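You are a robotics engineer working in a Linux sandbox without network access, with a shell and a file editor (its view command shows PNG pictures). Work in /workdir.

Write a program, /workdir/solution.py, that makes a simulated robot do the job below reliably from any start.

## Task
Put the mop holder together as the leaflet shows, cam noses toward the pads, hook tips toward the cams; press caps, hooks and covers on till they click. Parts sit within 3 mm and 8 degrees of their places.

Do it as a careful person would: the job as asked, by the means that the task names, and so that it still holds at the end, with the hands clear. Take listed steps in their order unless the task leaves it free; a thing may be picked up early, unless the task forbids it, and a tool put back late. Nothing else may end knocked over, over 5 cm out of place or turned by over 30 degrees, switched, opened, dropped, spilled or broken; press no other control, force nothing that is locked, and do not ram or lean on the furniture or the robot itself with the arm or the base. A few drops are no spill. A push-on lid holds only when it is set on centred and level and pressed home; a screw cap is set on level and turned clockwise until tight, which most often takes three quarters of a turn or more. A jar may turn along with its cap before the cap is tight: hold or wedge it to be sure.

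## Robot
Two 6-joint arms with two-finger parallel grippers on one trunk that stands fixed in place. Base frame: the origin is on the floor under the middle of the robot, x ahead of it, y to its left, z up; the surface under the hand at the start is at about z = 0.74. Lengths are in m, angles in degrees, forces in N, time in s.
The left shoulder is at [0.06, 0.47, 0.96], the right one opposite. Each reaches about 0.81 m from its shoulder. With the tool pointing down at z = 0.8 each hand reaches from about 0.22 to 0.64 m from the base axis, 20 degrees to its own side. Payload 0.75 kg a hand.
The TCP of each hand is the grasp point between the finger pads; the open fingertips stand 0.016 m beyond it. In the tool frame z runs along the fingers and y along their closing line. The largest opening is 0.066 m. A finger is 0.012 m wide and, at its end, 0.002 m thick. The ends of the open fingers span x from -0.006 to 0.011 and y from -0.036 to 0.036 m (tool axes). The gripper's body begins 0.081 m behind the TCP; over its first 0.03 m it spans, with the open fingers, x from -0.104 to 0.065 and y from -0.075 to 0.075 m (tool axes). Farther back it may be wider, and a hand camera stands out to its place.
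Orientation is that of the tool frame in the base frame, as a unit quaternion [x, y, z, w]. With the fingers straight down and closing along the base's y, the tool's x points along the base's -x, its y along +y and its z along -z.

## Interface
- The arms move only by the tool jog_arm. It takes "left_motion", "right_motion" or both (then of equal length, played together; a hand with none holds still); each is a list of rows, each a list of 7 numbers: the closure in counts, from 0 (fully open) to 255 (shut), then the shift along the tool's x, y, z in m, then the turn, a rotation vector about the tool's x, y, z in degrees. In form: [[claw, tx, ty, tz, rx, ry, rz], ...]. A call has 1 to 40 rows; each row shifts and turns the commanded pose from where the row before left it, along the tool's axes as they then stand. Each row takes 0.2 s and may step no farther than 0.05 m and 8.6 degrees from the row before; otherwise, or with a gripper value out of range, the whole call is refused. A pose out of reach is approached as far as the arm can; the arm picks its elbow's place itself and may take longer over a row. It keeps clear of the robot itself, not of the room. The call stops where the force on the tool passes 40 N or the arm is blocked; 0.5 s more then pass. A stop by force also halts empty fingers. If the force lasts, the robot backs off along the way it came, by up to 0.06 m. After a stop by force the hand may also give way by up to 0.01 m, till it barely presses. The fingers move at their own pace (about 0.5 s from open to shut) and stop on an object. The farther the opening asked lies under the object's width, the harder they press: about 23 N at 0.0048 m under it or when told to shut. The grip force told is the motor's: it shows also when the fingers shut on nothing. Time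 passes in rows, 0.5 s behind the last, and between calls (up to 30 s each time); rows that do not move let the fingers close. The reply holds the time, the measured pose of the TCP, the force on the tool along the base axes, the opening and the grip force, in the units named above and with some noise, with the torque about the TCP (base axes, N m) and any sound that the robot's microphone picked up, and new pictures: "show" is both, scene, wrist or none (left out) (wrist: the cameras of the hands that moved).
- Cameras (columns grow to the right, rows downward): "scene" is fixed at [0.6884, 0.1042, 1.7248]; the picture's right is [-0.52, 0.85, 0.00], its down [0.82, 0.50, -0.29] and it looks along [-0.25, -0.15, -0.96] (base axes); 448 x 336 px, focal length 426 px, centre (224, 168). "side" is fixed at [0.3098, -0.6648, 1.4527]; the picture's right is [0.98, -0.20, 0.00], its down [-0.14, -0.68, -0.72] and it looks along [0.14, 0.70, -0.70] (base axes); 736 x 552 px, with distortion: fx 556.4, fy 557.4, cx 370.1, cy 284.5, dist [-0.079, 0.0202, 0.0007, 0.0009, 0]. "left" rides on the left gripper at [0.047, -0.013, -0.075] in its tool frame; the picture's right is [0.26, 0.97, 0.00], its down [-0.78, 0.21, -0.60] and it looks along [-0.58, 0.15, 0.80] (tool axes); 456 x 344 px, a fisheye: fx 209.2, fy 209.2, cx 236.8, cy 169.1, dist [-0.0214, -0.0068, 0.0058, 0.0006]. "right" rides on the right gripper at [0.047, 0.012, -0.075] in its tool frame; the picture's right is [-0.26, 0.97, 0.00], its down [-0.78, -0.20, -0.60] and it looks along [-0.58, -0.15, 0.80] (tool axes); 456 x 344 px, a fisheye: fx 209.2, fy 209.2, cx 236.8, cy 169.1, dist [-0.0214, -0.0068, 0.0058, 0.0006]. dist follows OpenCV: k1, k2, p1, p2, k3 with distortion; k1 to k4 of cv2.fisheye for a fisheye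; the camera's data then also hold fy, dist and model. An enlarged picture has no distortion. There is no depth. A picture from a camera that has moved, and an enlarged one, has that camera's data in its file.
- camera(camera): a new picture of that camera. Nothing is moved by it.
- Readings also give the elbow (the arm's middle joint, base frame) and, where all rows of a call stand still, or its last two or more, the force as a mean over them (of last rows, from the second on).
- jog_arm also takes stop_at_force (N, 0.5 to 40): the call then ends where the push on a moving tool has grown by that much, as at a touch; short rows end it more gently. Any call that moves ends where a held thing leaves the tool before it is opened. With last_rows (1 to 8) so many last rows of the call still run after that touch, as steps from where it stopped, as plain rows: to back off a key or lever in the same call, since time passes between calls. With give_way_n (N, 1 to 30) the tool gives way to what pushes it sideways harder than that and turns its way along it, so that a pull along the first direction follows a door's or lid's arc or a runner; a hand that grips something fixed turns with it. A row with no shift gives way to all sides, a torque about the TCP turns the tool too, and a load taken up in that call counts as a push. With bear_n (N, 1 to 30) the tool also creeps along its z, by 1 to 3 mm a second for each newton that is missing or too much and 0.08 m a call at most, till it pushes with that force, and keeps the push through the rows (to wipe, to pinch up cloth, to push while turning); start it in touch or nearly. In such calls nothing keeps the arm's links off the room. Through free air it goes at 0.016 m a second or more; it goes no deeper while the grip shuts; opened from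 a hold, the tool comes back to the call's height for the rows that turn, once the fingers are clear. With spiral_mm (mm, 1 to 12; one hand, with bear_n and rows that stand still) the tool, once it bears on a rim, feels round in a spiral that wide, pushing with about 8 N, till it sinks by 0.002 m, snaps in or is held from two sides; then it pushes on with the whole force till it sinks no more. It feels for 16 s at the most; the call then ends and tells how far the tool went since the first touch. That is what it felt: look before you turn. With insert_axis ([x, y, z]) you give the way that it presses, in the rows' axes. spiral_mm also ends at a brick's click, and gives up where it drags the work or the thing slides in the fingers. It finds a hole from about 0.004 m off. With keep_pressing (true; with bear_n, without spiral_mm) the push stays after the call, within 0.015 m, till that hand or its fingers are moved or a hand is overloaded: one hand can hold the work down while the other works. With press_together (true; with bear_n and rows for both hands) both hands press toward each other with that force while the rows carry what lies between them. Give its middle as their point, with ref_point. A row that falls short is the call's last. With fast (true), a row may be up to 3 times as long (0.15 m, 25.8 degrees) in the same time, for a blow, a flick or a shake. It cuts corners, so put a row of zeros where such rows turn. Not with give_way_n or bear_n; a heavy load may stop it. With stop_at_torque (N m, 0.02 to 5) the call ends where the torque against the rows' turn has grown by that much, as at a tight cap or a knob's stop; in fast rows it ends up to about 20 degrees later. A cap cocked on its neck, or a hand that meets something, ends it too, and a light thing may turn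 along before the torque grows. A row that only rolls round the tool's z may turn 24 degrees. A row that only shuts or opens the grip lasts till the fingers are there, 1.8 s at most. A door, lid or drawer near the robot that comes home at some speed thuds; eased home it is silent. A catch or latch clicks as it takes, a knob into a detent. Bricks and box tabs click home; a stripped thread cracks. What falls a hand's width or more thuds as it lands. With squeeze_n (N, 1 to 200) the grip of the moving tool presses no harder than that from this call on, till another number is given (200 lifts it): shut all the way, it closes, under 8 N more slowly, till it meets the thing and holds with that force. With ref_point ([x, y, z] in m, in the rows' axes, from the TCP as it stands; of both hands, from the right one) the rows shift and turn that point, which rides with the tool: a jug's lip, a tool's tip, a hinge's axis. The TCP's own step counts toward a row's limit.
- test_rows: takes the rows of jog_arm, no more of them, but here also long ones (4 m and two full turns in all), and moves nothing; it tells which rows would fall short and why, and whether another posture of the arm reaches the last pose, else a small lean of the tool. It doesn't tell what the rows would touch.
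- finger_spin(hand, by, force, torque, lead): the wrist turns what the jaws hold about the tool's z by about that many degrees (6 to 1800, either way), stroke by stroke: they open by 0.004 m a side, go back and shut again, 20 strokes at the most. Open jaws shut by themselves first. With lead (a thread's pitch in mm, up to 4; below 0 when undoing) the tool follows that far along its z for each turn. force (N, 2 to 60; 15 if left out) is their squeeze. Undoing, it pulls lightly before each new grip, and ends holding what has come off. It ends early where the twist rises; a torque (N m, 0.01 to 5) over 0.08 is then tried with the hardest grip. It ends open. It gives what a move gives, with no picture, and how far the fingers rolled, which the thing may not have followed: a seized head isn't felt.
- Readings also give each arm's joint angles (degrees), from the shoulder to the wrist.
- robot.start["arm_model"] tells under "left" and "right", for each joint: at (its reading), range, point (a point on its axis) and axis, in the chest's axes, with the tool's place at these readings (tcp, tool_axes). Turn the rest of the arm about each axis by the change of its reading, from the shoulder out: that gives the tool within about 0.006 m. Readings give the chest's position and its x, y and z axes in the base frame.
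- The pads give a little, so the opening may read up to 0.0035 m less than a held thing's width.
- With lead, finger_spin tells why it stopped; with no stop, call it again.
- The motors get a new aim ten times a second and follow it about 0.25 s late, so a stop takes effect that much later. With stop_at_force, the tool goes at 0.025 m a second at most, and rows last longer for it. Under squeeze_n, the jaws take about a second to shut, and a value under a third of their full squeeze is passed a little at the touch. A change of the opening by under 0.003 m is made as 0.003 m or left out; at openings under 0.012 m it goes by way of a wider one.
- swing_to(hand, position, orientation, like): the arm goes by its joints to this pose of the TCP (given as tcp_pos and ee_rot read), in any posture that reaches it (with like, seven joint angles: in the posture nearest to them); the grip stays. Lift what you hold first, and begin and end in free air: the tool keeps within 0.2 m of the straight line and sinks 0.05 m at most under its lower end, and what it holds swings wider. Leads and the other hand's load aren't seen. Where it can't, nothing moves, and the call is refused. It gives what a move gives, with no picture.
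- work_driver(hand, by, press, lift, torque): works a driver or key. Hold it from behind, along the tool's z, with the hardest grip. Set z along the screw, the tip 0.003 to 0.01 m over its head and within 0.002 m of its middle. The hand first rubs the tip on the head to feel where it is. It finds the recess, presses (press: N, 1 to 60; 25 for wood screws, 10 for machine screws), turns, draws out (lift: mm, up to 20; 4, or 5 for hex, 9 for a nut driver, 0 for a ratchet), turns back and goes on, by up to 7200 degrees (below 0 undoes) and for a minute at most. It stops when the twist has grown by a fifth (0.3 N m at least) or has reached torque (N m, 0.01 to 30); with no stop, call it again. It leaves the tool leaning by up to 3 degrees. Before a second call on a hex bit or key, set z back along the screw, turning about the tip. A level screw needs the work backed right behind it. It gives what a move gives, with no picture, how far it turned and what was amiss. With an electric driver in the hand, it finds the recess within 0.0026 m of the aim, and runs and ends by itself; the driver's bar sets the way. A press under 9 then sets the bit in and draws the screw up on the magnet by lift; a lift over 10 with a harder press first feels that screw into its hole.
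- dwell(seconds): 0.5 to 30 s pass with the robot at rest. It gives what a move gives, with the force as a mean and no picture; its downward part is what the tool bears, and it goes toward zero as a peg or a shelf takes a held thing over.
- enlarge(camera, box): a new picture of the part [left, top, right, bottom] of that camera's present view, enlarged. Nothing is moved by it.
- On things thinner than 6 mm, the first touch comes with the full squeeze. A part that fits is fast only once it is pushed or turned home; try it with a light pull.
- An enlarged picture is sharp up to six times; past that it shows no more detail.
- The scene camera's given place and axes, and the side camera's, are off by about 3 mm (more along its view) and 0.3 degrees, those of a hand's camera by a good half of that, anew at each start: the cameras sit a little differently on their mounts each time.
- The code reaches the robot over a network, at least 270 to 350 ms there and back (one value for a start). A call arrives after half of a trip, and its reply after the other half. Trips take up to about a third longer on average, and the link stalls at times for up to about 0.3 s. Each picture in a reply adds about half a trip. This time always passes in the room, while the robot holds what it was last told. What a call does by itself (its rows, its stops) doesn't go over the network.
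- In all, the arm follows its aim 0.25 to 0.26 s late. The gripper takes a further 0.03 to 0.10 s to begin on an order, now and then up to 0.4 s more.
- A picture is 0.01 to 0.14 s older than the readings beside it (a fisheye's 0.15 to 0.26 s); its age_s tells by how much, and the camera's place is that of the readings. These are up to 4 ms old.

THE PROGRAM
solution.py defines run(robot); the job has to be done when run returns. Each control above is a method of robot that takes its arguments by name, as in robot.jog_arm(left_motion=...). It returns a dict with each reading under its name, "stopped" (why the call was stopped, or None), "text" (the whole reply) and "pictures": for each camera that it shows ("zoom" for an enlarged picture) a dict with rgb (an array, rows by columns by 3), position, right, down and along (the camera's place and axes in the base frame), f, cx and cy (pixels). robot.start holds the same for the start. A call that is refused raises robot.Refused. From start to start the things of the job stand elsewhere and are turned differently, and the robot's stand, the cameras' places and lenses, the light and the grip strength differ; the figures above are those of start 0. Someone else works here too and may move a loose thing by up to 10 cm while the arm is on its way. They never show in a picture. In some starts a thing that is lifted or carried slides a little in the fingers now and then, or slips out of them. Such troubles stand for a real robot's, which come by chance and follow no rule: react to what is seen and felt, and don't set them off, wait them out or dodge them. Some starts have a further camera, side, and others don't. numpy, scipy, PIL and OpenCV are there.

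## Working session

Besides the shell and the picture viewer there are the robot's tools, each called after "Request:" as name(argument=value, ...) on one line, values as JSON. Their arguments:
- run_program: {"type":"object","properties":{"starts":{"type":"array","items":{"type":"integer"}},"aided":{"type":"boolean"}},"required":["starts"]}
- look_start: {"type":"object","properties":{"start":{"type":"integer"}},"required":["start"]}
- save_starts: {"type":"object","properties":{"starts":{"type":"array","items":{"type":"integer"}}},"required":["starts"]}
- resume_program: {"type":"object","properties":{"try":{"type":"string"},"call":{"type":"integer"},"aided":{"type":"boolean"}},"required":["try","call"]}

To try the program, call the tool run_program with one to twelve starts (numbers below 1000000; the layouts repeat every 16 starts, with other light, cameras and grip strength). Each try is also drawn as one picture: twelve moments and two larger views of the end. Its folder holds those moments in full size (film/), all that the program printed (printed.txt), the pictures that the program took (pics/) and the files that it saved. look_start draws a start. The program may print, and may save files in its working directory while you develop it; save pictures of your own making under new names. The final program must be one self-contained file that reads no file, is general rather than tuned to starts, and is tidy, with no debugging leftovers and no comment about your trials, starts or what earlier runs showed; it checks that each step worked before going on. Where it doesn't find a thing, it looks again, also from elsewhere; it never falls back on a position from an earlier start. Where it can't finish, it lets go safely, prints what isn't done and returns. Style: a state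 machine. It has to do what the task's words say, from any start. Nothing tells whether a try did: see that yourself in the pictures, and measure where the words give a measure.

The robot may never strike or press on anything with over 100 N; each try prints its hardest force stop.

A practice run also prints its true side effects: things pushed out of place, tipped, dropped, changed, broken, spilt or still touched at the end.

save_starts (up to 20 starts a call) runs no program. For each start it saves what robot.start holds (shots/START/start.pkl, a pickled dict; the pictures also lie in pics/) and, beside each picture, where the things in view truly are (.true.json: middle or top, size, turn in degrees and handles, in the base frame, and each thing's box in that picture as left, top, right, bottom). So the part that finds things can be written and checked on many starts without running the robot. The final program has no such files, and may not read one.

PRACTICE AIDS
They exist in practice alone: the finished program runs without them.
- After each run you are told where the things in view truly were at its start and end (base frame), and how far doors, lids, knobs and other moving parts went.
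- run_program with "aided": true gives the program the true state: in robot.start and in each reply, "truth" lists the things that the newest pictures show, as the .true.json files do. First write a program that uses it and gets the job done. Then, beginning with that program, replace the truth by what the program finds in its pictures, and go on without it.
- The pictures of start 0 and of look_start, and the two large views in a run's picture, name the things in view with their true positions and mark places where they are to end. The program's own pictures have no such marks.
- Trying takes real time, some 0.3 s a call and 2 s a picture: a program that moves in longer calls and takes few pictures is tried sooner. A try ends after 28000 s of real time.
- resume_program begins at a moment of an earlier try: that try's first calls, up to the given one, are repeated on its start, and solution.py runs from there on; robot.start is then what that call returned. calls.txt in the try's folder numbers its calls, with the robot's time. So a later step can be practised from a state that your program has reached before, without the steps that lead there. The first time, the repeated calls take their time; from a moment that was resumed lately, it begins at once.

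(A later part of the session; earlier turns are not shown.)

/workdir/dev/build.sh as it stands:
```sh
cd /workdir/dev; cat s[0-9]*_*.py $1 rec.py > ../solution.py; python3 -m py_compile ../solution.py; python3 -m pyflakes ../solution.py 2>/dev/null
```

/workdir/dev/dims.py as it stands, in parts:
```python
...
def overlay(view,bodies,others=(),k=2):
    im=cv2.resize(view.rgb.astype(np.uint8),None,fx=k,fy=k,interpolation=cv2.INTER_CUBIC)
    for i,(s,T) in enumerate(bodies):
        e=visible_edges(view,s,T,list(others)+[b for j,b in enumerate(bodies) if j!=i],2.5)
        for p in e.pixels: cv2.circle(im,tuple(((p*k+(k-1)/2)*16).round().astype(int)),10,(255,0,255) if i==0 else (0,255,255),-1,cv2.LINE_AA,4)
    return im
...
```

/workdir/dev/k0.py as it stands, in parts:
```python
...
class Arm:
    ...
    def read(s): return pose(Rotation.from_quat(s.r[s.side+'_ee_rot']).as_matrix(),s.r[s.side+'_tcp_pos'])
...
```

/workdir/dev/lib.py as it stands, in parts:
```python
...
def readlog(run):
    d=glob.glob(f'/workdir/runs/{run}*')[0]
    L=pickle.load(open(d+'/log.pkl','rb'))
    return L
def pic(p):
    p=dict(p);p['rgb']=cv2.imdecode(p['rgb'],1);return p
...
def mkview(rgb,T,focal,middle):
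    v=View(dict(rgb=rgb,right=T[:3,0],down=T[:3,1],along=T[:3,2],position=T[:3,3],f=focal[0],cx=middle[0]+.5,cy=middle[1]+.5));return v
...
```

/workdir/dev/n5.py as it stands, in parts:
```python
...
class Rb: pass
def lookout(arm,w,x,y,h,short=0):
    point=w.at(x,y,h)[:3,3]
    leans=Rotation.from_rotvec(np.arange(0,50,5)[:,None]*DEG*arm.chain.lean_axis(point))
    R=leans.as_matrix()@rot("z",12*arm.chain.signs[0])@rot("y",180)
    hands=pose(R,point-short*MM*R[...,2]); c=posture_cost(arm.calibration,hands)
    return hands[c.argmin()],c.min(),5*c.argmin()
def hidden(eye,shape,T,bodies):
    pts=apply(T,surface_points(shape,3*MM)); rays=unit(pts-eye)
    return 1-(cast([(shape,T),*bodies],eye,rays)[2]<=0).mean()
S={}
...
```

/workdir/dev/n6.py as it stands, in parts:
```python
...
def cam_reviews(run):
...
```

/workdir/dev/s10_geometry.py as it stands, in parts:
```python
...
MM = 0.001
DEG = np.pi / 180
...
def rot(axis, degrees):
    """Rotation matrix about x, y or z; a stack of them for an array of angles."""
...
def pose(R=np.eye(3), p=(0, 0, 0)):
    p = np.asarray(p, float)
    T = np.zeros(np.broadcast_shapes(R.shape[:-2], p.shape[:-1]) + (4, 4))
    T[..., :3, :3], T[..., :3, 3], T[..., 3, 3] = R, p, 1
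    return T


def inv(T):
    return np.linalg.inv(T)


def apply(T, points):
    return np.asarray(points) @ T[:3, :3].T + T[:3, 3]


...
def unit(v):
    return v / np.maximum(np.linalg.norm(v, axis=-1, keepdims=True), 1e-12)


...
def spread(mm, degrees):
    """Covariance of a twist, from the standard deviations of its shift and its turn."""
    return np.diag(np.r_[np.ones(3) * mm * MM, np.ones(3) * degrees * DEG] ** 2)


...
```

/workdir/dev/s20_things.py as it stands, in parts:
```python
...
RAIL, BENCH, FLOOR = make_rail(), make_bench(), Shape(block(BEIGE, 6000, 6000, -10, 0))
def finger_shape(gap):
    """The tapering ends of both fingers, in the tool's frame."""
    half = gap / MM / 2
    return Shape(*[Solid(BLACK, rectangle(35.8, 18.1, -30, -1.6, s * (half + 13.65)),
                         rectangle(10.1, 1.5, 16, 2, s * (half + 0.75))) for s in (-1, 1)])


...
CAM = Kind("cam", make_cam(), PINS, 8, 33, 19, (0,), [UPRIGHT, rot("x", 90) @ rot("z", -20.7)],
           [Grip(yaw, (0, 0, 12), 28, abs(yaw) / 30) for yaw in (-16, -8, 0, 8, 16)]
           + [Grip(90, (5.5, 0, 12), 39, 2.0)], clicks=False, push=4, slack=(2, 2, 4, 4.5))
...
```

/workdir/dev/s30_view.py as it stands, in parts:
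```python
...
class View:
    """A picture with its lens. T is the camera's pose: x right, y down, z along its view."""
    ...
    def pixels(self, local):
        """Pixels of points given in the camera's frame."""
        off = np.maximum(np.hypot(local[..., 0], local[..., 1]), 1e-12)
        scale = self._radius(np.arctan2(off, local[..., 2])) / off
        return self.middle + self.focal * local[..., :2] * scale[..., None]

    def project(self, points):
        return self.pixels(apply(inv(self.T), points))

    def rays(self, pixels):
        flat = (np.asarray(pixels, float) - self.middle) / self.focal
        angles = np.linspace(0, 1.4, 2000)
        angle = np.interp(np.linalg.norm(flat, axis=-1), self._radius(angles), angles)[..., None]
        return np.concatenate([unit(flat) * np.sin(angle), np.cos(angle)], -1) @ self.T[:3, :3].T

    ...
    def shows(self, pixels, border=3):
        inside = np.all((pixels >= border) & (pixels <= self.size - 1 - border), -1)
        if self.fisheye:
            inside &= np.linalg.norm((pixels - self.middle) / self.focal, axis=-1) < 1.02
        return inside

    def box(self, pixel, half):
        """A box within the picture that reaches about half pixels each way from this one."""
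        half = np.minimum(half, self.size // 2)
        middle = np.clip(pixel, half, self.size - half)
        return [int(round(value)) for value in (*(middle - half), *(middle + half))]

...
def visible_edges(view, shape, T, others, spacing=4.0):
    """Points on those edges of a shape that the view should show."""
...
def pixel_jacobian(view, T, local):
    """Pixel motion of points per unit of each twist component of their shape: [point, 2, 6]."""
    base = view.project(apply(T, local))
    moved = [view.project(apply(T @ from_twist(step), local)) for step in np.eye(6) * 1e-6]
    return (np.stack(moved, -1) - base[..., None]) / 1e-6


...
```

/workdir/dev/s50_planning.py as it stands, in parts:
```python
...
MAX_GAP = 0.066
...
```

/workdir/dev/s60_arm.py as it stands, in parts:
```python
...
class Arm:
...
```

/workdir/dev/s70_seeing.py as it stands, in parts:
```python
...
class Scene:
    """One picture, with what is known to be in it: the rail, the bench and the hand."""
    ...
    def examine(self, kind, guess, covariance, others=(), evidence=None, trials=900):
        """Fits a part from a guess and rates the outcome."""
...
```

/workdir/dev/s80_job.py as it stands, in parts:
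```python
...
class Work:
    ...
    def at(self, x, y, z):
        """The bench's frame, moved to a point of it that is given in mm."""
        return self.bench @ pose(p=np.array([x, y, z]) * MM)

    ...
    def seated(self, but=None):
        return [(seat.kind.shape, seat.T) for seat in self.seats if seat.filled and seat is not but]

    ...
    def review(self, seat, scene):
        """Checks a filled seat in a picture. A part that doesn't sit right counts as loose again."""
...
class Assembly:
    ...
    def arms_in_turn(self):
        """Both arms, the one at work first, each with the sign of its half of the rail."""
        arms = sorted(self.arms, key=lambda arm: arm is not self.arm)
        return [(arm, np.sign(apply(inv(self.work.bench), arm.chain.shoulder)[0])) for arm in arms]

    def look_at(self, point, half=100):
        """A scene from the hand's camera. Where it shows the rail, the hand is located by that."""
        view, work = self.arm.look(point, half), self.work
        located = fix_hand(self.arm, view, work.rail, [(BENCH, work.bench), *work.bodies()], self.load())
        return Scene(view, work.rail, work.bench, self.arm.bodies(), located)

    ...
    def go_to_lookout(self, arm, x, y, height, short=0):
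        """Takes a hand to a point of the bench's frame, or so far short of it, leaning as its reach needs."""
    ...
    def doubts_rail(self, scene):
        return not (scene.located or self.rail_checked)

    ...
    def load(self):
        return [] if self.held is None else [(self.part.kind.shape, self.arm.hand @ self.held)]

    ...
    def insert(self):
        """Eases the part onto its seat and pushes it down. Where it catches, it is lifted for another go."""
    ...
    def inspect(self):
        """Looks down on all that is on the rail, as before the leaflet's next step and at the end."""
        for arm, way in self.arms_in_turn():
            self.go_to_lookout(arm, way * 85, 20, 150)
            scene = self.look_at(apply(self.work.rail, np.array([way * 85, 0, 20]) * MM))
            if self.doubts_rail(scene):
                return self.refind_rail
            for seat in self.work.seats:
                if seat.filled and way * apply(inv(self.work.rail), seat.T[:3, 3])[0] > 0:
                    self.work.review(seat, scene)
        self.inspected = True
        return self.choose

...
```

View /tmp/a.png

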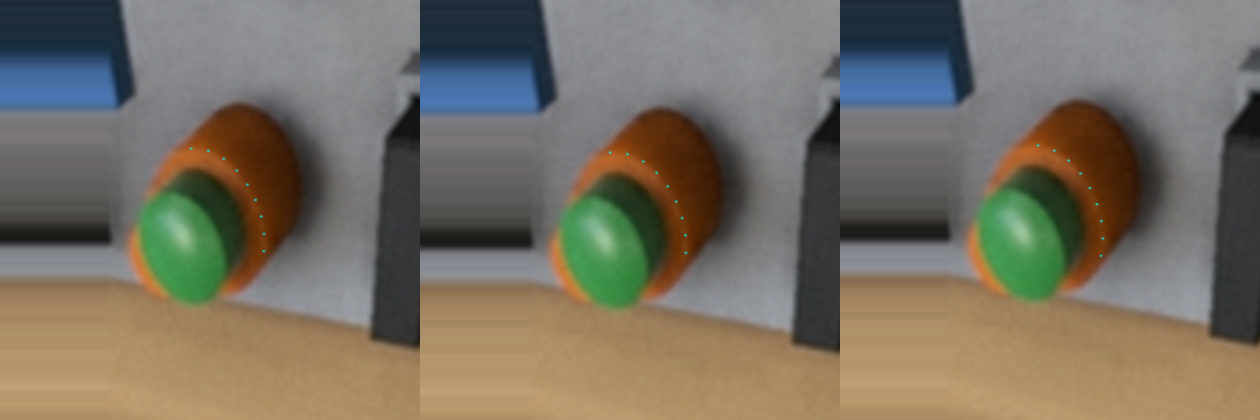

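```bash
cd /workdir/dev && sed -n 1,62p s30_view.py && cat > n7.py <<'E'
from lib import *
exec(open('n5.py').read().split('for cand')[0])
def zoomview(arm,H,point,half):
    cam=H@arm.mount; box=arm.lens.box(arm.lens.pixels(apply(inv(cam),point)),half)
    z=unit(point-cam[:3,3]); x=unit(np.cross(cam[:3,1],z)); T=pose(np.c_[x,np.cross(z,x),z],cam[:3,3])
    n=448; f=n/2/np.tan(half/209.2)
    return mkview(np.zeros((n,n,3),np.uint8),T,(f,f),(n/2,n/2))
for split,xs,y,h,short,half in eval(sys.argv[1]):
    print(split,xs,y,h,short,half)
    for key,(s,arms,w) in sorted(S.items()):
        out=[]
        for x in w.seats: x.filled=True
        for arm,x0 in zip(arms,xs):
            way=np.sign(x0); H,c,lean=lookout(arm,w,x0,y,h,short)
            mine=[x for x in w.seats if way*(apply(inv(w.rail),x.T[:3,3])[0]-split*MM)>0]; res=[]
            for x in mine:
                if x.kind is not CAM: continue
                worst=0
                for e in ((0,0),(3,3),(3,-3),(-3,3),(-3,-3)):
                    hh=H@pose(rot('x',e[0])@rot('y',e[1])); v=zoomview(arm,hh,w.at(x0,0,20)[:3,3],half)
                    ed=visible_edges(v,CAM.shape,x.T,w.seated(but=x)+[(RAIL,w.rail),(BENCH,w.bench),(finger_shape(MAX_GAP),hh)])
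                    J=np.einsum("pi,pij->pj",ed.normals,pixel_jacobian(v,x.T,ed.local))
                    C=np.linalg.inv(J.T@J+np.linalg.inv(spread((0.5,0.5,1),(1,1,30)))); worst=max(worst,np.sqrt(C[5,5])/DEG)
                res.append(f'{worst:.1f}')
            inview=all(v.shows(v.project(apply(x.T,x.kind.shape.centre))) for x in mine)
            out.append(f'{arm.side[0]} lean{lean:2d} c{c:4.1f} {" ".join(res):8s} {inview}')
        print('  ',f'{s:2d}',' | '.join(out))
E
OMP_NUM_THREADS=1 python3 n7.py "[(0,(-85,85),20,150,0,100),(-50,(-100,70),20,150,0,103),(-50,(-70,70),20,150,0,103)]"; python3 - <<'E'
import json;print(json.load(open('/workdir/runs/037_start326/pics/993_zoom.json')))
E
```

```text
# ---------------------------------------------------------------------------
# Pictures, and fitting a shape's edges to them
# ---------------------------------------------------------------------------

class View:
    """A picture with its lens. T is the camera's pose: x right, y down, z along its view."""

    def __init__(self, picture, white=1.0):
        self.rgb = (np.asarray(picture["rgb"]) * white).astype(np.float32)
        axes = np.column_stack([picture[k] for k in ("right", "down", "along")])
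        self.T = pose(Rotation.from_matrix(axes).as_matrix(), picture["position"])
        self.focal = np.array([picture["f"], picture.get("fy") or picture["f"]], float)
        self.middle = np.array([picture["cx"], picture["cy"]], float) - 0.5
        self.size = np.array(self.rgb.shape[1::-1])
        self.fisheye = picture.get("model") == "fisheye"
        self.dist = picture.get("dist")
        self.smooth = cv2.GaussianBlur(self.rgb, (0, 0), 0.7)

    def _radius(self, angle):
        """Distance from the picture's middle, in focal lengths, of a ray at this angle."""
        if self.fisheye:
            return angle * (1 + sum(k * angle ** (2 * i + 2) for i, k in enumerate(self.dist)))
        r = np.tan(np.minimum(angle, 1.4))
        if self.dist is None:
            return r
        square = np.minimum(r * r, 1)
        return r * (1 + self.dist[0] * square + self.dist[1] * square ** 2)

    def pixels(self, local):
        """Pixels of points given in the camera's frame."""
        off = np.maximum(np.hypot(local[..., 0], local[..., 1]), 1e-12)
        scale = self._radius(np.arctan2(off, local[..., 2])) / off
        return self.middle + self.focal * local[..., :2] * scale[..., None]

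    def project(self, points):
        return self.pixels(apply(inv(self.T), points))

    def rays(self, pixels):
        flat = (np.asarray(pixels, float) - self.middle) / self.focal
        angles = np.linspace(0, 1.4, 2000)
        angle = np.interp(np.linalg.norm(flat, axis=-1), self._radius(angles), angles)[..., None]
        return np.concatenate([unit(flat) * np.sin(angle), np.cos(angle)], -1) @ self.T[:3, :3].T

    def on_level(self, pixels, z):
        rays, origin = self.rays(pixels), self.T[:3, 3]
        return origin + rays * ((z - origin[2]) / np.minimum(rays[..., 2:], -1e-6))

    def shows(self, pixels, border=3):
        inside = np.all((pixels >= border) & (pixels <= self.size - 1 - border), -1)
        if self.fisheye:
            inside &= np.linalg.norm((pixels - self.middle) / self.focal, axis=-1) < 1.02
        return inside

    def box(self, pixel, half):
        """A box within the picture that reaches about half pixels each way from this one."""
        half = np.minimum(half, self.size // 2)
        middle = np.clip(pixel, half, self.size - half)
        return [int(round(value)) for value in (*(middle - half), *(middle + half))]

    def scale_at(self, point):
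0 (-85, 85) 20 150 0 100
   12 l lean25 c 0.6 0.7 0.7  True | r lean 0 c 0.0 0.7      True
    9 l lean 0 c 0.0 0.7 0.6  True | r lean15 c 0.2 0.7      True
    0 l lean25 c 0.5 0.6 0.7  True | r lean 5 c 0.1 0.7      True
   15 l lean15 c 0.3 0.7 0.6  True | r lean15 c 0.2 0.7      True
    6 l lean10 c 0.1 0.7 0.7  True | r lean25 c 0.5 0.7      True
    3 l lean 0 c 0.0 0.7 0.6  True | r lean35 c 1.0 0.7      True
    2 l lean35 c 1.1 0.7 0.6  True | r lean20 c 0.3 0.6      True
-50 (-100, 70) 20 150 0 103
   12 l lean25 c 0.5 0.7      True | r lean 0 c 0.0 0.6 0.8  True
    9 l lean 0 c 0.0 0.7      True | r lean15 c 0.3 0.7 0.7  True
    0 l lean25 c 0.5 0.7      True | r lean10 c 0.1 0.7 0.7  True
   15 l lean15 c 0.2 0.7      True | r lean15 c 0.3 0.6 0.7  True
    6 l lean 5 c 0.0 0.7      True | r lean25 c 0.6 0.6 0.7  True
    3 l lean 0 c 0.0 0.7      True | r lean35 c 1.1 0.6 0.7  True
    2 l lean35 c 1.0 0.7      True | r lean20 c 0.3 0.6 0.7  True
-50 (-70, 70) 20 150 0 103
   12 l lean30 c 0.8 0.7      True | r lean 0 c 0.0 0.6 0.8  True
    9 l lean 0 c 0.0 0.7      True | r lean15 c 0.3 0.7 0.7  True
    0 l lean30 c 0.8 0.7      True | r lean10 c 0.1 0.7 0.7  True
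   15 l lean20 c 0.3 0.7      True | r lean15 c 0.3 0.6 0.7  True
    6 l lean10 c 0.1 0.7      True | r lean25 c 0.6 0.6 0.7  True
    3 l lean 5 c 0.0 0.7      True | r lean35 c 1.1 0.6 0.7  True
    2 l lean40 c 1.3 0.7      True | r lean20 c 0.3 0.6 0.7  True
{'position': [0.5014, 0.0478, 0.9129], 'right': [-0.965, 0.2016, -0.1682], 'down': [0.102, 0.8782, 0.4673], 'along': [0.2419, 0.4338, -0.8679], 'f': 313.8, 'cx': 247.8, 'cy': 398.4, 'age_s': 0.204}
```

```bash
cd /workdir/dev && cat > /tmp/q.py <<'E'
import sys; sys.path.insert(0,'/workdir/dev')
from n6 import *
for c,e,seat,others,true,T in cam_reviews('038_start354'):
    if c in (998,1004,1032) :
        sc=Scene(e['view'],e['rail'],e['rail'],e['hb'],True)
        s=sc.examine(CAM,seat.T,spread((0.5,0.5,1),(1,1,6)),others)
        C=np.linalg.inv(s.information+np.linalg.inv(spread((0.5,0.5,1),(1,1,30))))
        print(c,e['side'],apply(inv(e['rail']),e['view'].T[:3,3])/MM,apply(inv(e['rail']),e['hand'][:3,3])/MM,apply(inv(e['rail']),seat.T[:3,3])/MM,true,np.sqrt(C[5,5])/DEG,e['view'].size,e['view'].focal)
        if c==998 and abs(true)>4: cv2.imwrite('/tmp/a.png',overlay(e['view'],[(CAM.shape,s.T)],others+sc.fixed,2)[...,::-1])
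E
OMP_NUM_THREADS=1 python3 /tmp/q.py
```

```text
998 left [-107.29  -58.4   187.52] [-86.13  19.81 145.38] [-120.   16.    8.] -0.734006370152315 1.3351583433070764 [456 456] [189.3 189.3]
998 left [-107.29  -58.4   187.52] [-86.13  19.81 145.38] [-20.  16.   8.] 8.610756180668034 6.232476733327069 [456 456] [189.3 189.3]
1032 left [-107.44  -56.16  191.54] [-86.43  22.62 150.4 ] [-120.   16.    8.] -0.734006370152315 1.2365979059951877 [456 456] [190.3 190.3]
1032 left [-107.44  -56.16  191.54] [-86.43  22.62 150.4 ] [-20.  16.   8.] 8.610756180668034 6.794942331251793 [456 456] [190.3 190.3]
```

View /tmp/a.png

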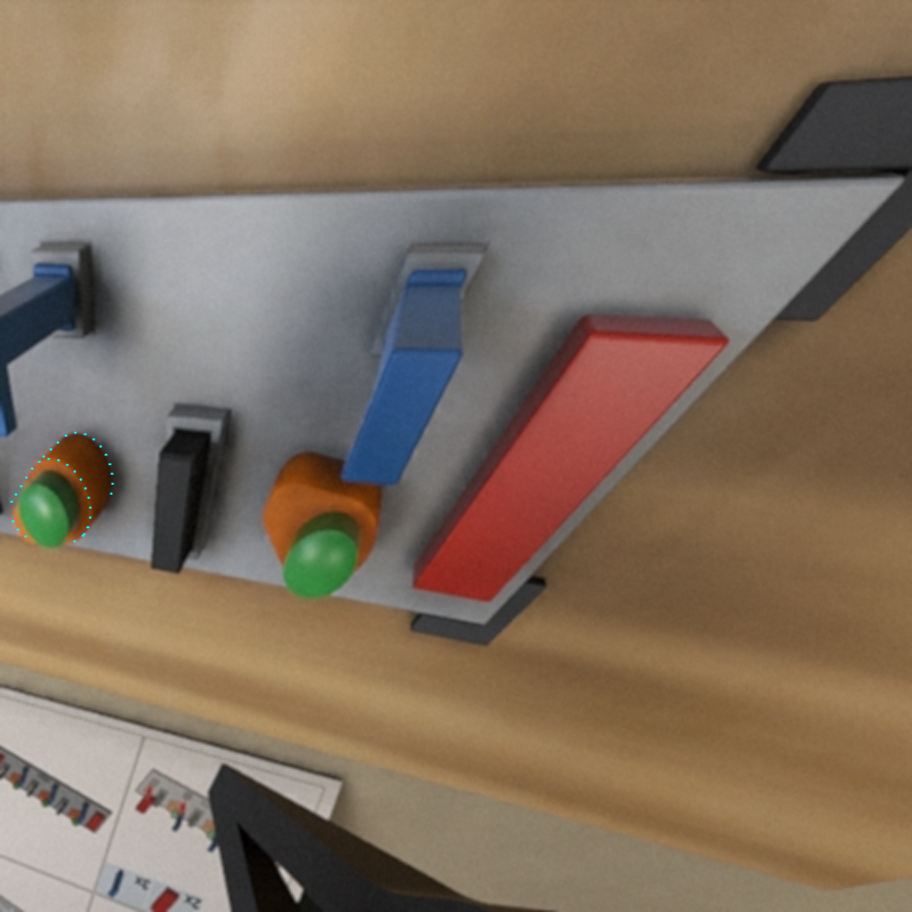

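```bash
cd /workdir/dev && cat > /tmp/q.py <<'E'
import sys; sys.path.insert(0,'/workdir/dev')
from lib import *
L=readlog('038_start354'); lens={s:View(pic(L[0]['r']['pictures'][s])) for s in('left','right')}
for e in L:
    if e['tag']=='call' and e['name']=='enlarge' and e['kw']['camera'] in lens and 960<e['call']<1040:
        v=lens[e['kw']['camera']]; v.T=np.eye(4); l,t,r,b=e['kw']['box']; p=e['r']['pictures']['zoom']
        m=v.rays(np.array([[l,(t+b)/2],[r,(t+b)/2],[(l+r)/2,t],[(l+r)/2,b]])-.5); m=m[:,:2]/m[:,2:]
        print(e['call'],e['kw']['box'],p['f'],[-p['cx']/p['f'],(456-p['cx'])/p['f'],-p['cy']/p['f'],(456-p['cy'])/p['f']]*np.ones(4),m[[0,1,2,3],[0,0,1,1]])
E
OMP_NUM_THREADS=1 python3 /tmp/q.py
```

```text
965 [105, 0, 305, 200] 294.8 [-1.08  0.47 -1.37  0.18] [-0.78  0.35 -1.09  0.15]
968 [86, 9, 286, 209] 286.2 [-1.28  0.32 -1.35  0.24] [-0.93  0.25 -1.01  0.2 ]
992 [104, 0, 304, 200] 293.4 [-1.09  0.46 -1.38  0.18] [-0.79  0.35 -1.09  0.15]
998 [196, 0, 396, 200] 189.3 [-0.26  2.14 -2.14  0.27] [-0.21  1.03 -1.12  0.15]
1004 [100, 27, 300, 227] 331.1 [-1.    0.38 -1.04  0.34] [-0.79  0.32 -0.83  0.29]
1026 [104, 0, 304, 200] 293.4 [-1.09  0.46 -1.38  0.18] [-0.79  0.35 -1.09  0.15]
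1032 [198, 0, 398, 200] 190.3 [-0.25  2.15 -2.14  0.25] [-0.2   1.05 -1.13  0.15]
1035 [200, 0, 400, 200] 191.4 [-0.24  2.15 -2.14  0.24] [-0.19  1.07 -1.13  0.15]
```

```bash
cd /workdir/dev && python3 - <<'E'
s=open('n7.py').read()
a=s.index("    z=unit(point"); b=s.index("for split")
s=s[:a]+'''    l,t,r,b=box; keep=arm.lens.T; arm.lens.T=np.eye(4); m=arm.lens.rays(np.array([[l,t],[r,t],[l,b],[r,b]])-.5); arm.lens.T=keep
    m=m[:,:2]/m[:,2:]; f=456/np.ptp(m,axis=0).max(); mid=228-f*(m.min(0)+m.max(0))/2
    return mkview(np.zeros((456,456,3),np.uint8),cam,(f,f),mid)
'''+s[b:]
s=s.replace("for e in ((0,0),(3,3),(3,-3),(-3,3),(-3,-3)):","for e in ((0,0,0),(0,0,-33),(0,0,33),(3,3,8),(3,-3,-8),(-3,3,8),(-3,-3,-8)):")
s=s.replace("ed=visible_edges(v,CAM.shape,x.T,","XT=x.T@pose(rot('z',e[2])); ed=visible_edges(v,CAM.shape,XT,").replace("pixel_jacobian(v,x.T","pixel_jacobian(v,XT")
s=s.replace("{inview}","f{v.focal[0]:.0f} {inview}")
open('n7.py','w').write(s)
E
OMP_NUM_THREADS=1 python3 n7.py "[(0,(-85,85),20,150,0,100),(0,(-70,85),25,20,130,100),(-50,(-90,70),25,20,130,100),(-50,(-90,70),20,80,70,100)]"
```

```text
0 (-85, 85) 20 150 0 100
   12 l lean25 c 0.6 0.8 1.1  f276 True | r lean 0 c 0.0 1.0      f312 True
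    9 l lean 0 c 0.0 0.9 0.9  f314 True | r lean15 c 0.2 0.8      f283 True
    0 l lean25 c 0.5 0.7 1.2  f282 True | r lean 5 c 0.1 0.9      f308 True
   15 l lean15 c 0.3 0.8 1.0  f307 True | r lean15 c 0.2 0.8      f287 True
    6 l lean10 c 0.1 0.8 0.9  f312 True | r lean25 c 0.5 0.8      f260 True
    3 l lean 0 c 0.0 0.9 0.9  f314 True | r lean35 c 1.0 0.8      f219 True
    2 l lean35 c 1.1 0.7 1.0  f258 True | r lean20 c 0.3 0.7      f282 True
0 (-70, 85) 25 20 130 100
   12 l lean20 c 0.3 1.0 1.3  f314 True | r lean 0 c 0.0 1.0      f312 True
    9 l lean 0 c 0.0 0.9 0.9  f314 True | r lean10 c 0.1 0.9      f312 True
    0 l lean20 c 0.3 1.1 1.2  f314 True | r lean 5 c 0.0 0.9      f312 True
   15 l lean15 c 0.2 0.9 1.1  f314 True | r lean10 c 0.1 0.9      f312 True
    6 l lean10 c 0.1 0.9 1.0  f314 True | r lean15 c 0.2 0.9      f312 True
    3 l lean 5 c 0.0 0.9 0.9  f314 True | r lean20 c 0.4 1.0      f313 True
    2 l lean25 c 0.5 1.3 1.3  f314 True | r lean15 c 0.2 0.9      f312 True
-50 (-90, 70) 25 20 130 100
   12 l lean15 c 0.2 0.9      f314 True | r lean 0 c 0.0 0.9 1.0  f312 True
    9 l lean 0 c 0.0 0.9      f314 True | r lean10 c 0.1 1.0 0.9  f312 True
    0 l lean15 c 0.2 1.0      f314 True | r lean10 c 0.1 1.0 0.9  f312 True
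   15 l lean10 c 0.1 0.9      f314 True | r lean15 c 0.2 1.1 1.0  f312 True
    6 l lean 5 c 0.0 0.9      f314 True | r lean20 c 0.3 1.2 1.0  f312 True
    3 l lean 0 c 0.0 0.9      f314 True | r lean25 c 0.5 1.3 1.0  f313 True
    2 l lean25 c 0.5 1.2      f314 True | r lean15 c 0.2 1.1 1.0  f312 True
-50 (-90, 70) 20 80 70 100
   12 l lean20 c 0.3 0.9      f312 True | r lean 0 c 0.0 0.9 1.0  f312 True
    9 l lean 0 c 0.0 0.9      f314 True | r lean15 c 0.2 1.0 0.9  f303 True
    0 l lean20 c 0.3 0.9      f312 True | r lean10 c 0.1 1.0 0.8  f308 True
   15 l lean15 c 0.2 0.9      f314 True | r lean15 c 0.2 1.0 0.8  f304 True
    6 l lean 5 c 0.0 0.9      f314 True | r lean20 c 0.3 1.1 0.9  f300 True
    3 l lean 0 c 0.0 0.9      f314 True | r lean25 c 0.7 1.2 0.9  f294 True
    2 l lean25 c 0.6 1.0      f311 True | r lean15 c 0.2 1.0 0.9  f306 True
```

```bash
cd /workdir/dev && ls ../shots | wc -l && cat > n8.py <<'E'
from lib import *
src=open('n7.py').read(); 
exec(open('n5.py').read().split('S={}')[0]); exec(src[src.index('def zoomview'):src.index('for split')])
cache='/tmp/starts.pkl'
if not os.path.exists(cache):
    from snap import restore
    out=[]
    for d in sorted(glob.glob('/workdir/runs/03[3478]_*')):
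        try: L=pickle.load(open(d+'/log.pkl','rb'))
        except Exception: continue
        st=dict(L[0]['r']); st['pictures']={c:pic(p) for c,p in st['pictures'].items()}
        out.append((d.split('start')[1],st,[e for e in L if e['tag']=='look'][0]['rail']))
    pickle.dump(out,open(cache,'wb'))
S=[]
for name,st,rail in pickle.load(open(cache,'rb')):
    rb=Rb(); rb.start=st; S.append((name,[Arm(rb,'left'),Arm(rb,'right')],Work(rail)))
print(len(S),'f',np.ptp([a.lens.focal[0] for _,A,_ in S for a in A]),np.ptp([np.abs(a.mount[:3,3])/MM for _,A,_ in S for a in A],axis=0))
for split,xs,y,h,short,half in eval(sys.argv[1]):
    R=[];F=[];out=0
    for s,arms,w in S:
        for x in w.seats: x.filled=True
        res=[]
        for arm,x0 in zip(arms,xs):
            way=np.sign(x0); H,c,lean=lookout(arm,w,x0,y,h,short)
            mine=[x for x in w.seats if way*(apply(inv(w.rail),x.T[:3,3])[0]-split*MM)>0]
            for x in mine:
                if x.kind is not CAM: continue
                worst=0
                for e in ((0,0,0),(0,0,-33),(0,0,33),(3,3,8),(3,-3,-8),(-3,3,8),(-3,-3,-8)):
                    hh=H@pose(rot('x',e[0])@rot('y',e[1])); v=zoomview(arm,hh,w.at(x0,0,20)[:3,3],half); XT=x.T@pose(rot('z',e[2]))
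                    B=[(finger_shape(MAX_GAP),hh)]
                    ed=visible_edges(v,CAM.shape,XT,w.seated(but=x)+[(RAIL,w.rail),(BENCH,w.bench)]+B)
                    J=np.einsum("pi,pij->pj",ed.normals,pixel_jacobian(v,XT,ed.local))
                    C=np.linalg.inv(J.T@J+np.linalg.inv(spread((0.5,0.5,1),(1,1,30)))); worst=max(worst,np.sqrt(C[5,5])/DEG)
                    F.append(hidden(v.T[:3,3],CAM.shape,XT,B))
                res.append(worst)
            out+=sum(not v.shows(v.project(apply(x.T,x.kind.shape.points))).all() for x in mine if x.kind is CAM)
        R.append(res)
    print((split,xs,y,h,short,half),'mean',np.mean(R,0),'max',np.max(R,0),'finger',max(F),'cams cut',out)
E
OMP_NUM_THREADS=1 python3 n8.py "[(0,(-85,85),20,150,0,100),(0,(-70,85),25,20,130,100),(-50,(-90,70),25,20,130,100),(-50,(-90,70),20,80,70,100),(-50,(-75,75),22,80,70,100),(-50,(-65,65),22,80,70,100)]"
```

```text
16
25 f 0.0 [0.71 1.85 1.92]
(0, (-85, 85), 20, 150, 0, 100) mean [0.79 1.14 0.83] max [0.95 2.6  1.02] finger 0.0 cams cut 7
(0, (-70, 85), 25, 20, 130, 100) mean [1.04 1.17 0.94] max [1.33 1.7  0.99] finger 0.0 cams cut 0
(-50, (-90, 70), 25, 20, 130, 100) mean [0.99 1.06 0.94] max [1.23 1.31 1.  ] finger 0.0 cams cut 0
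(-50, (-90, 70), 20, 80, 70, 100) mean [0.92 1.02 0.9 ] max [1.   1.23 0.98] finger 0.0 cams cut 0
(-50, (-75, 75), 22, 80, 70, 100) mean [0.93 0.99 0.87] max [1.14 1.2  0.97] finger 0.0 cams cut 0
(-50, (-65, 65), 22, 80, 70, 100) mean [0.91 1.01 0.88] max [1.07 1.21 0.97] finger 0.0 cams cut 0
```

```bash
cd /workdir && python3 - <<'E'
p='dev/s80_job.py'; s=open(p).read()
old=s[s.index('        """Looks down on all that is on the rail'):s.index("        self.inspected = True\n")]
new='''        """Looks down on all that is on the rail, on each cam from its nose's side, to close a step of the leaflet."""
        for arm, way in self.arms_in_turn():
            self.go_to_lookout(arm, way * 70, 22, 80, 70)
            scene = self.look_at(apply(self.work.rail, np.array([way * 75, 0, 20]) * MM))
            if self.doubts_rail(scene):
                return self.refind_rail
            for seat in self.work.seats:
                if seat.filled and way * (apply(inv(self.work.rail), seat.T[:3, 3])[0] + 50 * MM) > 0:
                    self.work.review(seat, scene)
'''
open(p,'w').write(s.replace(old,new))
E
sh dev/build.sh n2.py
```

```text
(no output)
```

Request:
run_program(starts=[354,371,372,377,374,381], aided=true)

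```text
start 354: the program ran to its end; ended at 2594 s after 1648 calls; force stops 0; side effects: none; picture: runs/039_start354/film.png
truly, at the start (base frame, m): grip cam middle [0.494, 0.343, 0.761], turned 153.0 degrees; grip pad middle [0.64, -0.01, 0.763], turned 28.0 degrees; grip cam middle [0.506, 0.184, 0.761], turned -55.0 degrees; grip pad middle [0.381, -0.259, 0.763], turned 55.0 degrees; grip cam middle [0.669, 0.243, 0.761], turned 121.0 degrees; grip pad middle [0.551, -0.29, 0.763], turned 95.0 degrees; cam cap middle [0.592, 0.21, 0.756], turned -29.0 degrees; cam cap middle [0.608, 0.357, 0.756], turned 41.0 degrees; cam cap middle [0.441, 0.305, 0.756], turned -122.0 degrees; tool hook middle [0.47, -0.235, 0.782], turned -90.0 degrees; tool hook middle [0.47, -0.295, 0.782], turned -90.0 degrees; tool hook middle [0.47, -0.355, 0.782], turned -90.0 degrees; screw cover middle [0.689, 0.18, 0.756], turned 78.0 degrees; screw cover middle [0.439, -0.126, 0.756], turned 119.0 degrees; mop holder work board middle [0.535, -0.055, 0.751], turned -90.0 degrees; holder rail middle [0.565, -0.055, 0.769], turned -90.0 degrees
truly, at the end (base frame, m): grip cam middle [0.58, 0.06, 0.769], turned -91.0 degrees; grip pad middle [0.579, 0.013, 0.771], turned 90.0 degrees; grip cam middle [0.58, -0.04, 0.769], turned -92.0 degrees; grip pad middle [0.578, -0.087, 0.771], turned 89.0 degrees; grip cam middle [0.58, -0.14, 0.769], turned -92.0 degrees; grip pad middle [0.579, -0.187, 0.771], turned 90.0 degrees; cam cap middle [0.58, -0.135, 0.789], turned -77.0 degrees; cam cap middle [0.581, 0.065, 0.789], turned -75.0 degrees; cam cap middle [0.581, -0.035, 0.789], turned -158.0 degrees; tool hook middle [0.54, 0.066, 0.785], turned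 -90.0 degrees; tool hook middle [0.54, -0.035, 0.785], turned -90.0 degrees; tool hook middle [0.539, -0.134, 0.785], turned -90.0 degrees; screw cover middle [0.564, -0.222, 0.765], turned 89.0 degrees; screw cover middle [0.565, 0.112, 0.765], turned 89.0 degrees; glass spray bottle middle [0.386, 0.655, 0.816], turned -78.0 degrees; folded blue t-shirt middle [0.48, -0.61, 0.771], turned -89.0 degrees

start 371: the program ran to its end; ended at 2600 s after 1663 calls; force stops 0; side effects: none; picture: runs/039_start371/film.png
truly, at the start (base frame, m): grip cam middle [0.543, 0.337, 0.761], turned 152.0 degrees; grip pad middle [0.595, -0.009, 0.763], turned 72.0 degrees; grip cam middle [0.621, 0.419, 0.761], turned -23.0 degrees; grip pad middle [0.374, -0.041, 0.763], turned -161.0 degrees; grip cam middle [0.629, 0.354, 0.761], turned -140.0 degrees; grip pad middle [0.617, -0.214, 0.763], turned 21.0 degrees; cam cap middle [0.485, 0.432, 0.756], turned 77.0 degrees; cam cap middle [0.48, 0.336, 0.756], turned -85.0 degrees; cam cap middle [0.375, 0.472, 0.756], turned -89.0 degrees; tool hook middle [0.42, -0.085, 0.782], turned -90.0 degrees; tool hook middle [0.42, -0.145, 0.782], turned -90.0 degrees; tool hook middle [0.42, -0.205, 0.782], turned -90.0 degrees; screw cover middle [0.329, 0.185, 0.756], turned 46.0 degrees; screw cover middle [0.319, -0.003, 0.756], turned 15.0 degrees; mop holder work board middle [0.485, 0.095, 0.751], turned -90.0 degrees; holder rail middle [0.515, 0.095, 0.769], turned -90.0 degrees
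truly, at the end (base frame, m): grip cam middle [0.53, 0.111, 0.769], turned -88.0 degrees; grip pad middle [0.529, 0.063, 0.771], turned 90.0 degrees; grip cam middle [0.531, 0.011, 0.769], turned -91.0 degrees; grip pad middle [0.528, 0.163, 0.771], turned -90.0 degrees; grip cam middle [0.529, 0.211, 0.769], turned -94.0 degrees; grip pad middle [0.529, -0.037, 0.771], turned 90.0 degrees; cam cap middle [0.53, 0.116, 0.789], turned 46.0 degrees; cam cap middle [0.531, 0.016, 0.789], turned -96.0 degrees; cam cap middle [0.53, 0.216, 0.789], turned -42.0 degrees; tool hook middle [0.49, 0.116, 0.785], turned -90.0 degrees; tool hook middle [0.49, 0.016, 0.785], turned -90.0 degrees; tool hook middle [0.489, 0.216, 0.785], turned -89.0 degrees; screw cover middle [0.514, 0.263, 0.765], turned 90.0 degrees; screw cover middle [0.515, -0.071, 0.765], turned -89.0 degrees; folded blue t-shirt middle [0.43, -0.46, 0.771], turned -89.0 degrees; security tag middle [0.345, -0.608, 0.751], turned -65.0 degrees

start 372: the program ran to its end; ended at 3030 s after 1924 calls; force stops 0; side effects: none; picture: runs/039_start372/film.png
truly, at the start (base frame, m): grip cam middle [0.6, 0.213, 0.761], turned -171.0 degrees; grip pad middle [0.534, -0.356, 0.763], turned -126.0 degrees; grip cam middle [0.519, 0.333, 0.761], turned -101.0 degrees; grip pad middle [0.421, -0.372, 0.763], turned 167.0 degrees; grip cam middle [0.452, 0.289, 0.761], turned 34.0 degrees; grip pad middle [0.462, -0.16, 0.763], turned -173.0 degrees; cam cap middle [0.675, 0.272, 0.756], turned -2.0 degrees; cam cap middle [0.658, 0.32, 0.756], turned -176.0 degrees; cam cap middle [0.643, 0.171, 0.756], turned -101.0 degrees; tool hook middle [0.47, -0.235, 0.782], turned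 -90.0 degrees; tool hook middle [0.47, -0.295, 0.782], turned -90.0 degrees; tool hook middle [0.47, -0.355, 0.782], turned -90.0 degrees; screw cover middle [0.358, 0.043, 0.756], turned 126.0 degrees; screw cover middle [0.455, -0.111, 0.756], turned 95.0 degrees; mop holder work board middle [0.535, -0.055, 0.751], turned -90.0 degrees; holder rail middle [0.565, -0.055, 0.769], turned -90.0 degrees
truly, at the end (base frame, m): grip cam middle [0.572, -0.137, 0.771], turned -86.0 degrees; grip pad middle [0.568, -0.086, 0.774], turned 94.0 degrees; grip cam middle [0.56, 0.062, 0.772], turned -87.0 degrees; grip pad middle [0.574, -0.185, 0.773], turned -86.0 degrees; grip cam middle [0.567, -0.038, 0.772], turned -85.0 degrees; grip pad middle [0.561, 0.015, 0.774], turned 94.0 degrees; cam cap middle [0.574, -0.132, 0.791], turned -65.0 degrees; cam cap middle [0.561, 0.067, 0.792], turned 116.0 degrees; cam cap middle [0.567, -0.032, 0.791], turned -80.0 degrees; tool hook middle [0.52, 0.065, 0.791], turned -85.0 degrees; tool hook middle [0.526, -0.035, 0.79], turned -87.0 degrees; tool hook middle [0.533, -0.135, 0.79], turned -87.0 degrees; screw cover middle [0.54, 0.113, 0.769], turned -87.0 degrees; screw cover middle [0.562, -0.22, 0.768], turned 94.0 degrees; glass spray bottle middle [0.386, 0.655, 0.816], turned -78.0 degrees; folded blue t-shirt middle [0.48, -0.61, 0.771], turned -89.0 degrees

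start 377: the program ran to its end; ended at 2643 s after 1633 calls; force stops 0; side effects: none; picture: runs/039_start377/film.png
truly, at the start (base frame, m): grip cam middle [0.567, 0.41, 0.761], turned 126.0 degrees; grip pad middle [0.412, -0.362, 0.763], turned 85.0 degrees; grip cam middle [0.501, 0.447, 0.761], turned 177.0 degrees; grip pad middle [0.325, -0.189, 0.763], turned -147.0 degrees; grip cam middle [0.545, 0.351, 0.761], turned 177.0 degrees; grip pad middle [0.324, -0.14, 0.763], turned 68.0 degrees; cam cap middle [0.404, 0.427, 0.756], turned -175.0 degrees; cam cap middle [0.4, 0.285, 0.756], turned -113.0 degrees; cam cap middle [0.29, 0.25, 0.756], turned -141.0 degrees; tool hook middle [0.37, -0.135, 0.782], turned -90.0 degrees; tool hook middle [0.37, -0.195, 0.782], turned -90.0 degrees; tool hook middle [0.37, -0.255, 0.782], turned -90.0 degrees; screw cover middle [0.351, 0.203, 0.756], turned 27.0 degrees; screw cover middle [0.563, -0.164, 0.756], turned -117.0 degrees; mop holder work board middle [0.435, 0.045, 0.751], turned -90.0 degrees; holder rail middle [0.465, 0.045, 0.769], turned -90.0 degrees
truly, at the end (base frame, m): grip cam middle [0.483, 0.061, 0.769], turned -92.0 degrees; grip pad middle [0.48, 0.113, 0.771], turned 90.0 degrees; grip cam middle [0.482, 0.16, 0.769], turned -95.0 degrees; grip pad middle [0.48, 0.013, 0.771], turned -90.0 degrees; grip cam middle [0.483, -0.039, 0.769], turned -89.0 degrees; grip pad middle [0.48, -0.087, 0.771], turned 90.0 degrees; cam cap middle [0.482, 0.166, 0.789], turned -157.0 degrees; cam cap middle [0.482, -0.034, 0.789], turned -82.0 degrees; cam cap middle [0.482, 0.066, 0.789], turned -94.0 degrees; tool hook middle [0.441, 0.166, 0.785], turned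 -90.0 degrees; tool hook middle [0.441, -0.034, 0.785], turned -90.0 degrees; tool hook middle [0.441, 0.066, 0.785], turned -90.0 degrees; screw cover middle [0.466, 0.213, 0.765], turned -90.0 degrees; screw cover middle [0.466, -0.121, 0.765], turned -90.0 degrees; folded blue t-shirt middle [0.38, -0.51, 0.771], turned -89.0 degrees; folded blue t-shirt middle [0.39, -0.506, 0.75], turned -91.0 degrees

start 374: the program ran to its end; ended at 2684 s after 1662 calls; force stops 0; side effects: none; picture: runs/039_start374/film.png
truly, at the start (base frame, m): grip cam middle [0.496, 0.382, 0.761], turned 70.0 degrees; grip pad middle [0.372, -0.049, 0.763], turned 157.0 degrees; grip cam middle [0.593, 0.346, 0.761], turned 112.0 degrees; grip pad middle [0.344, -0.143, 0.763], turned -179.0 degrees; grip cam middle [0.615, 0.447, 0.761], turned -170.0 degrees; grip pad middle [0.595, -0.166, 0.763], turned 82.0 degrees; cam cap middle [0.57, 0.291, 0.756], turned 36.0 degrees; cam cap middle [0.47, 0.445, 0.756], turned -83.0 degrees; cam cap middle [0.613, 0.213, 0.756], turned 92.0 degrees; tool hook middle [0.42, -0.135, 0.782], turned -90.0 degrees; tool hook middle [0.42, -0.195, 0.782], turned -90.0 degrees; tool hook middle [0.42, -0.255, 0.782], turned -90.0 degrees; screw cover middle [0.386, 0.25, 0.756], turned 77.0 degrees; screw cover middle [0.319, 0.065, 0.756], turned 12.0 degrees; mop holder work board middle [0.485, 0.045, 0.751], turned -90.0 degrees; holder rail middle [0.515, 0.045, 0.769], turned -90.0 degrees
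truly, at the end (base frame, m): grip cam middle [0.53, -0.039, 0.769], turned -91.0 degrees; grip pad middle [0.527, 0.013, 0.771], turned 90.0 degrees; grip cam middle [0.529, 0.061, 0.769], turned -91.0 degrees; grip pad middle [0.527, 0.114, 0.771], turned -90.0 degrees; grip cam middle [0.53, 0.161, 0.769], turned -94.0 degrees; grip pad middle [0.527, -0.087, 0.771], turned 90.0 degrees; cam cap middle [0.53, -0.034, 0.789], turned 55.0 degrees; cam cap middle [0.53, 0.166, 0.789], turned -66.0 degrees; cam cap middle [0.53, 0.066, 0.789], turned 74.0 degrees; tool hook middle [0.489, 0.066, 0.785], turned -90.0 degrees; tool hook middle [0.489, -0.034, 0.785], turned -90.0 degrees; tool hook middle [0.489, 0.166, 0.785], turned -89.0 degrees; screw cover middle [0.514, 0.213, 0.765], turned 91.0 degrees; screw cover middle [0.514, -0.121, 0.765], turned 90.0 degrees; folded blue t-shirt middle [0.43, -0.51, 0.771], turned -89.0 degrees; folded blue t-shirt middle [0.44, -0.506, 0.75], turned -91.0 degrees

start 381: the program ran to its end; ended at 2493 s after 1525 calls; force stops 0; side effects: none; picture: runs/039_start381/film.png
truly, at the start (base frame, m): grip cam middle [0.411, 0.315, 0.761], turned -159.0 degrees; grip pad middle [0.403, -0.098, 0.763], turned -74.0 degrees; grip cam middle [0.603, 0.42, 0.761], turned -68.0 degrees; grip pad middle [0.399, -0.333, 0.763], turned 103.0 degrees; grip cam middle [0.486, 0.417, 0.761], turned 60.0 degrees; grip pad middle [0.606, -0.181, 0.763], turned -7.0 degrees; cam cap middle [0.52, 0.33, 0.756], turned -10.0 degrees; cam cap middle [0.625, 0.369, 0.756], turned 28.0 degrees; cam cap middle [0.367, 0.368, 0.756], turned 176.0 degrees; tool hook middle [0.42, -0.135, 0.782], turned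 -90.0 degrees; tool hook middle [0.42, -0.195, 0.782], turned -90.0 degrees; tool hook middle [0.42, -0.255, 0.782], turned -90.0 degrees; screw cover middle [0.377, 0.202, 0.756], turned 49.0 degrees; screw cover middle [0.419, 0.018, 0.756], turned -161.0 degrees; mop holder work board middle [0.485, 0.045, 0.751], turned -90.0 degrees; holder rail middle [0.515, 0.045, 0.769], turned -90.0 degrees
truly, at the end (base frame, m): grip cam middle [0.53, -0.04, 0.769], turned -87.0 degrees; grip pad middle [0.528, 0.013, 0.771], turned -90.0 degrees; grip cam middle [0.531, 0.16, 0.769], turned -89.0 degrees; grip pad middle [0.528, 0.113, 0.771], turned 90.0 degrees; grip cam middle [0.531, 0.06, 0.769], turned -86.0 degrees; grip pad middle [0.528, -0.087, 0.771], turned 90.0 degrees; cam cap middle [0.53, 0.066, 0.789], turned -54.0 degrees; cam cap middle [0.53, -0.034, 0.789], turned 27.0 degrees; cam cap middle [0.53, 0.166, 0.789], turned 160.0 degrees; tool hook middle [0.489, 0.166, 0.785], turned -90.0 degrees; tool hook middle [0.489, -0.034, 0.785], turned -90.0 degrees; tool hook middle [0.489, 0.066, 0.785], turned -90.0 degrees; screw cover middle [0.514, 0.213, 0.765], turned 90.0 degrees; screw cover middle [0.514, -0.121, 0.765], turned -89.0 degrees; folded blue t-shirt middle [0.43, -0.51, 0.771], turned -89.0 degrees; folded blue t-shirt middle [0.44, -0.506, 0.75], turned -91.0 degrees
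```

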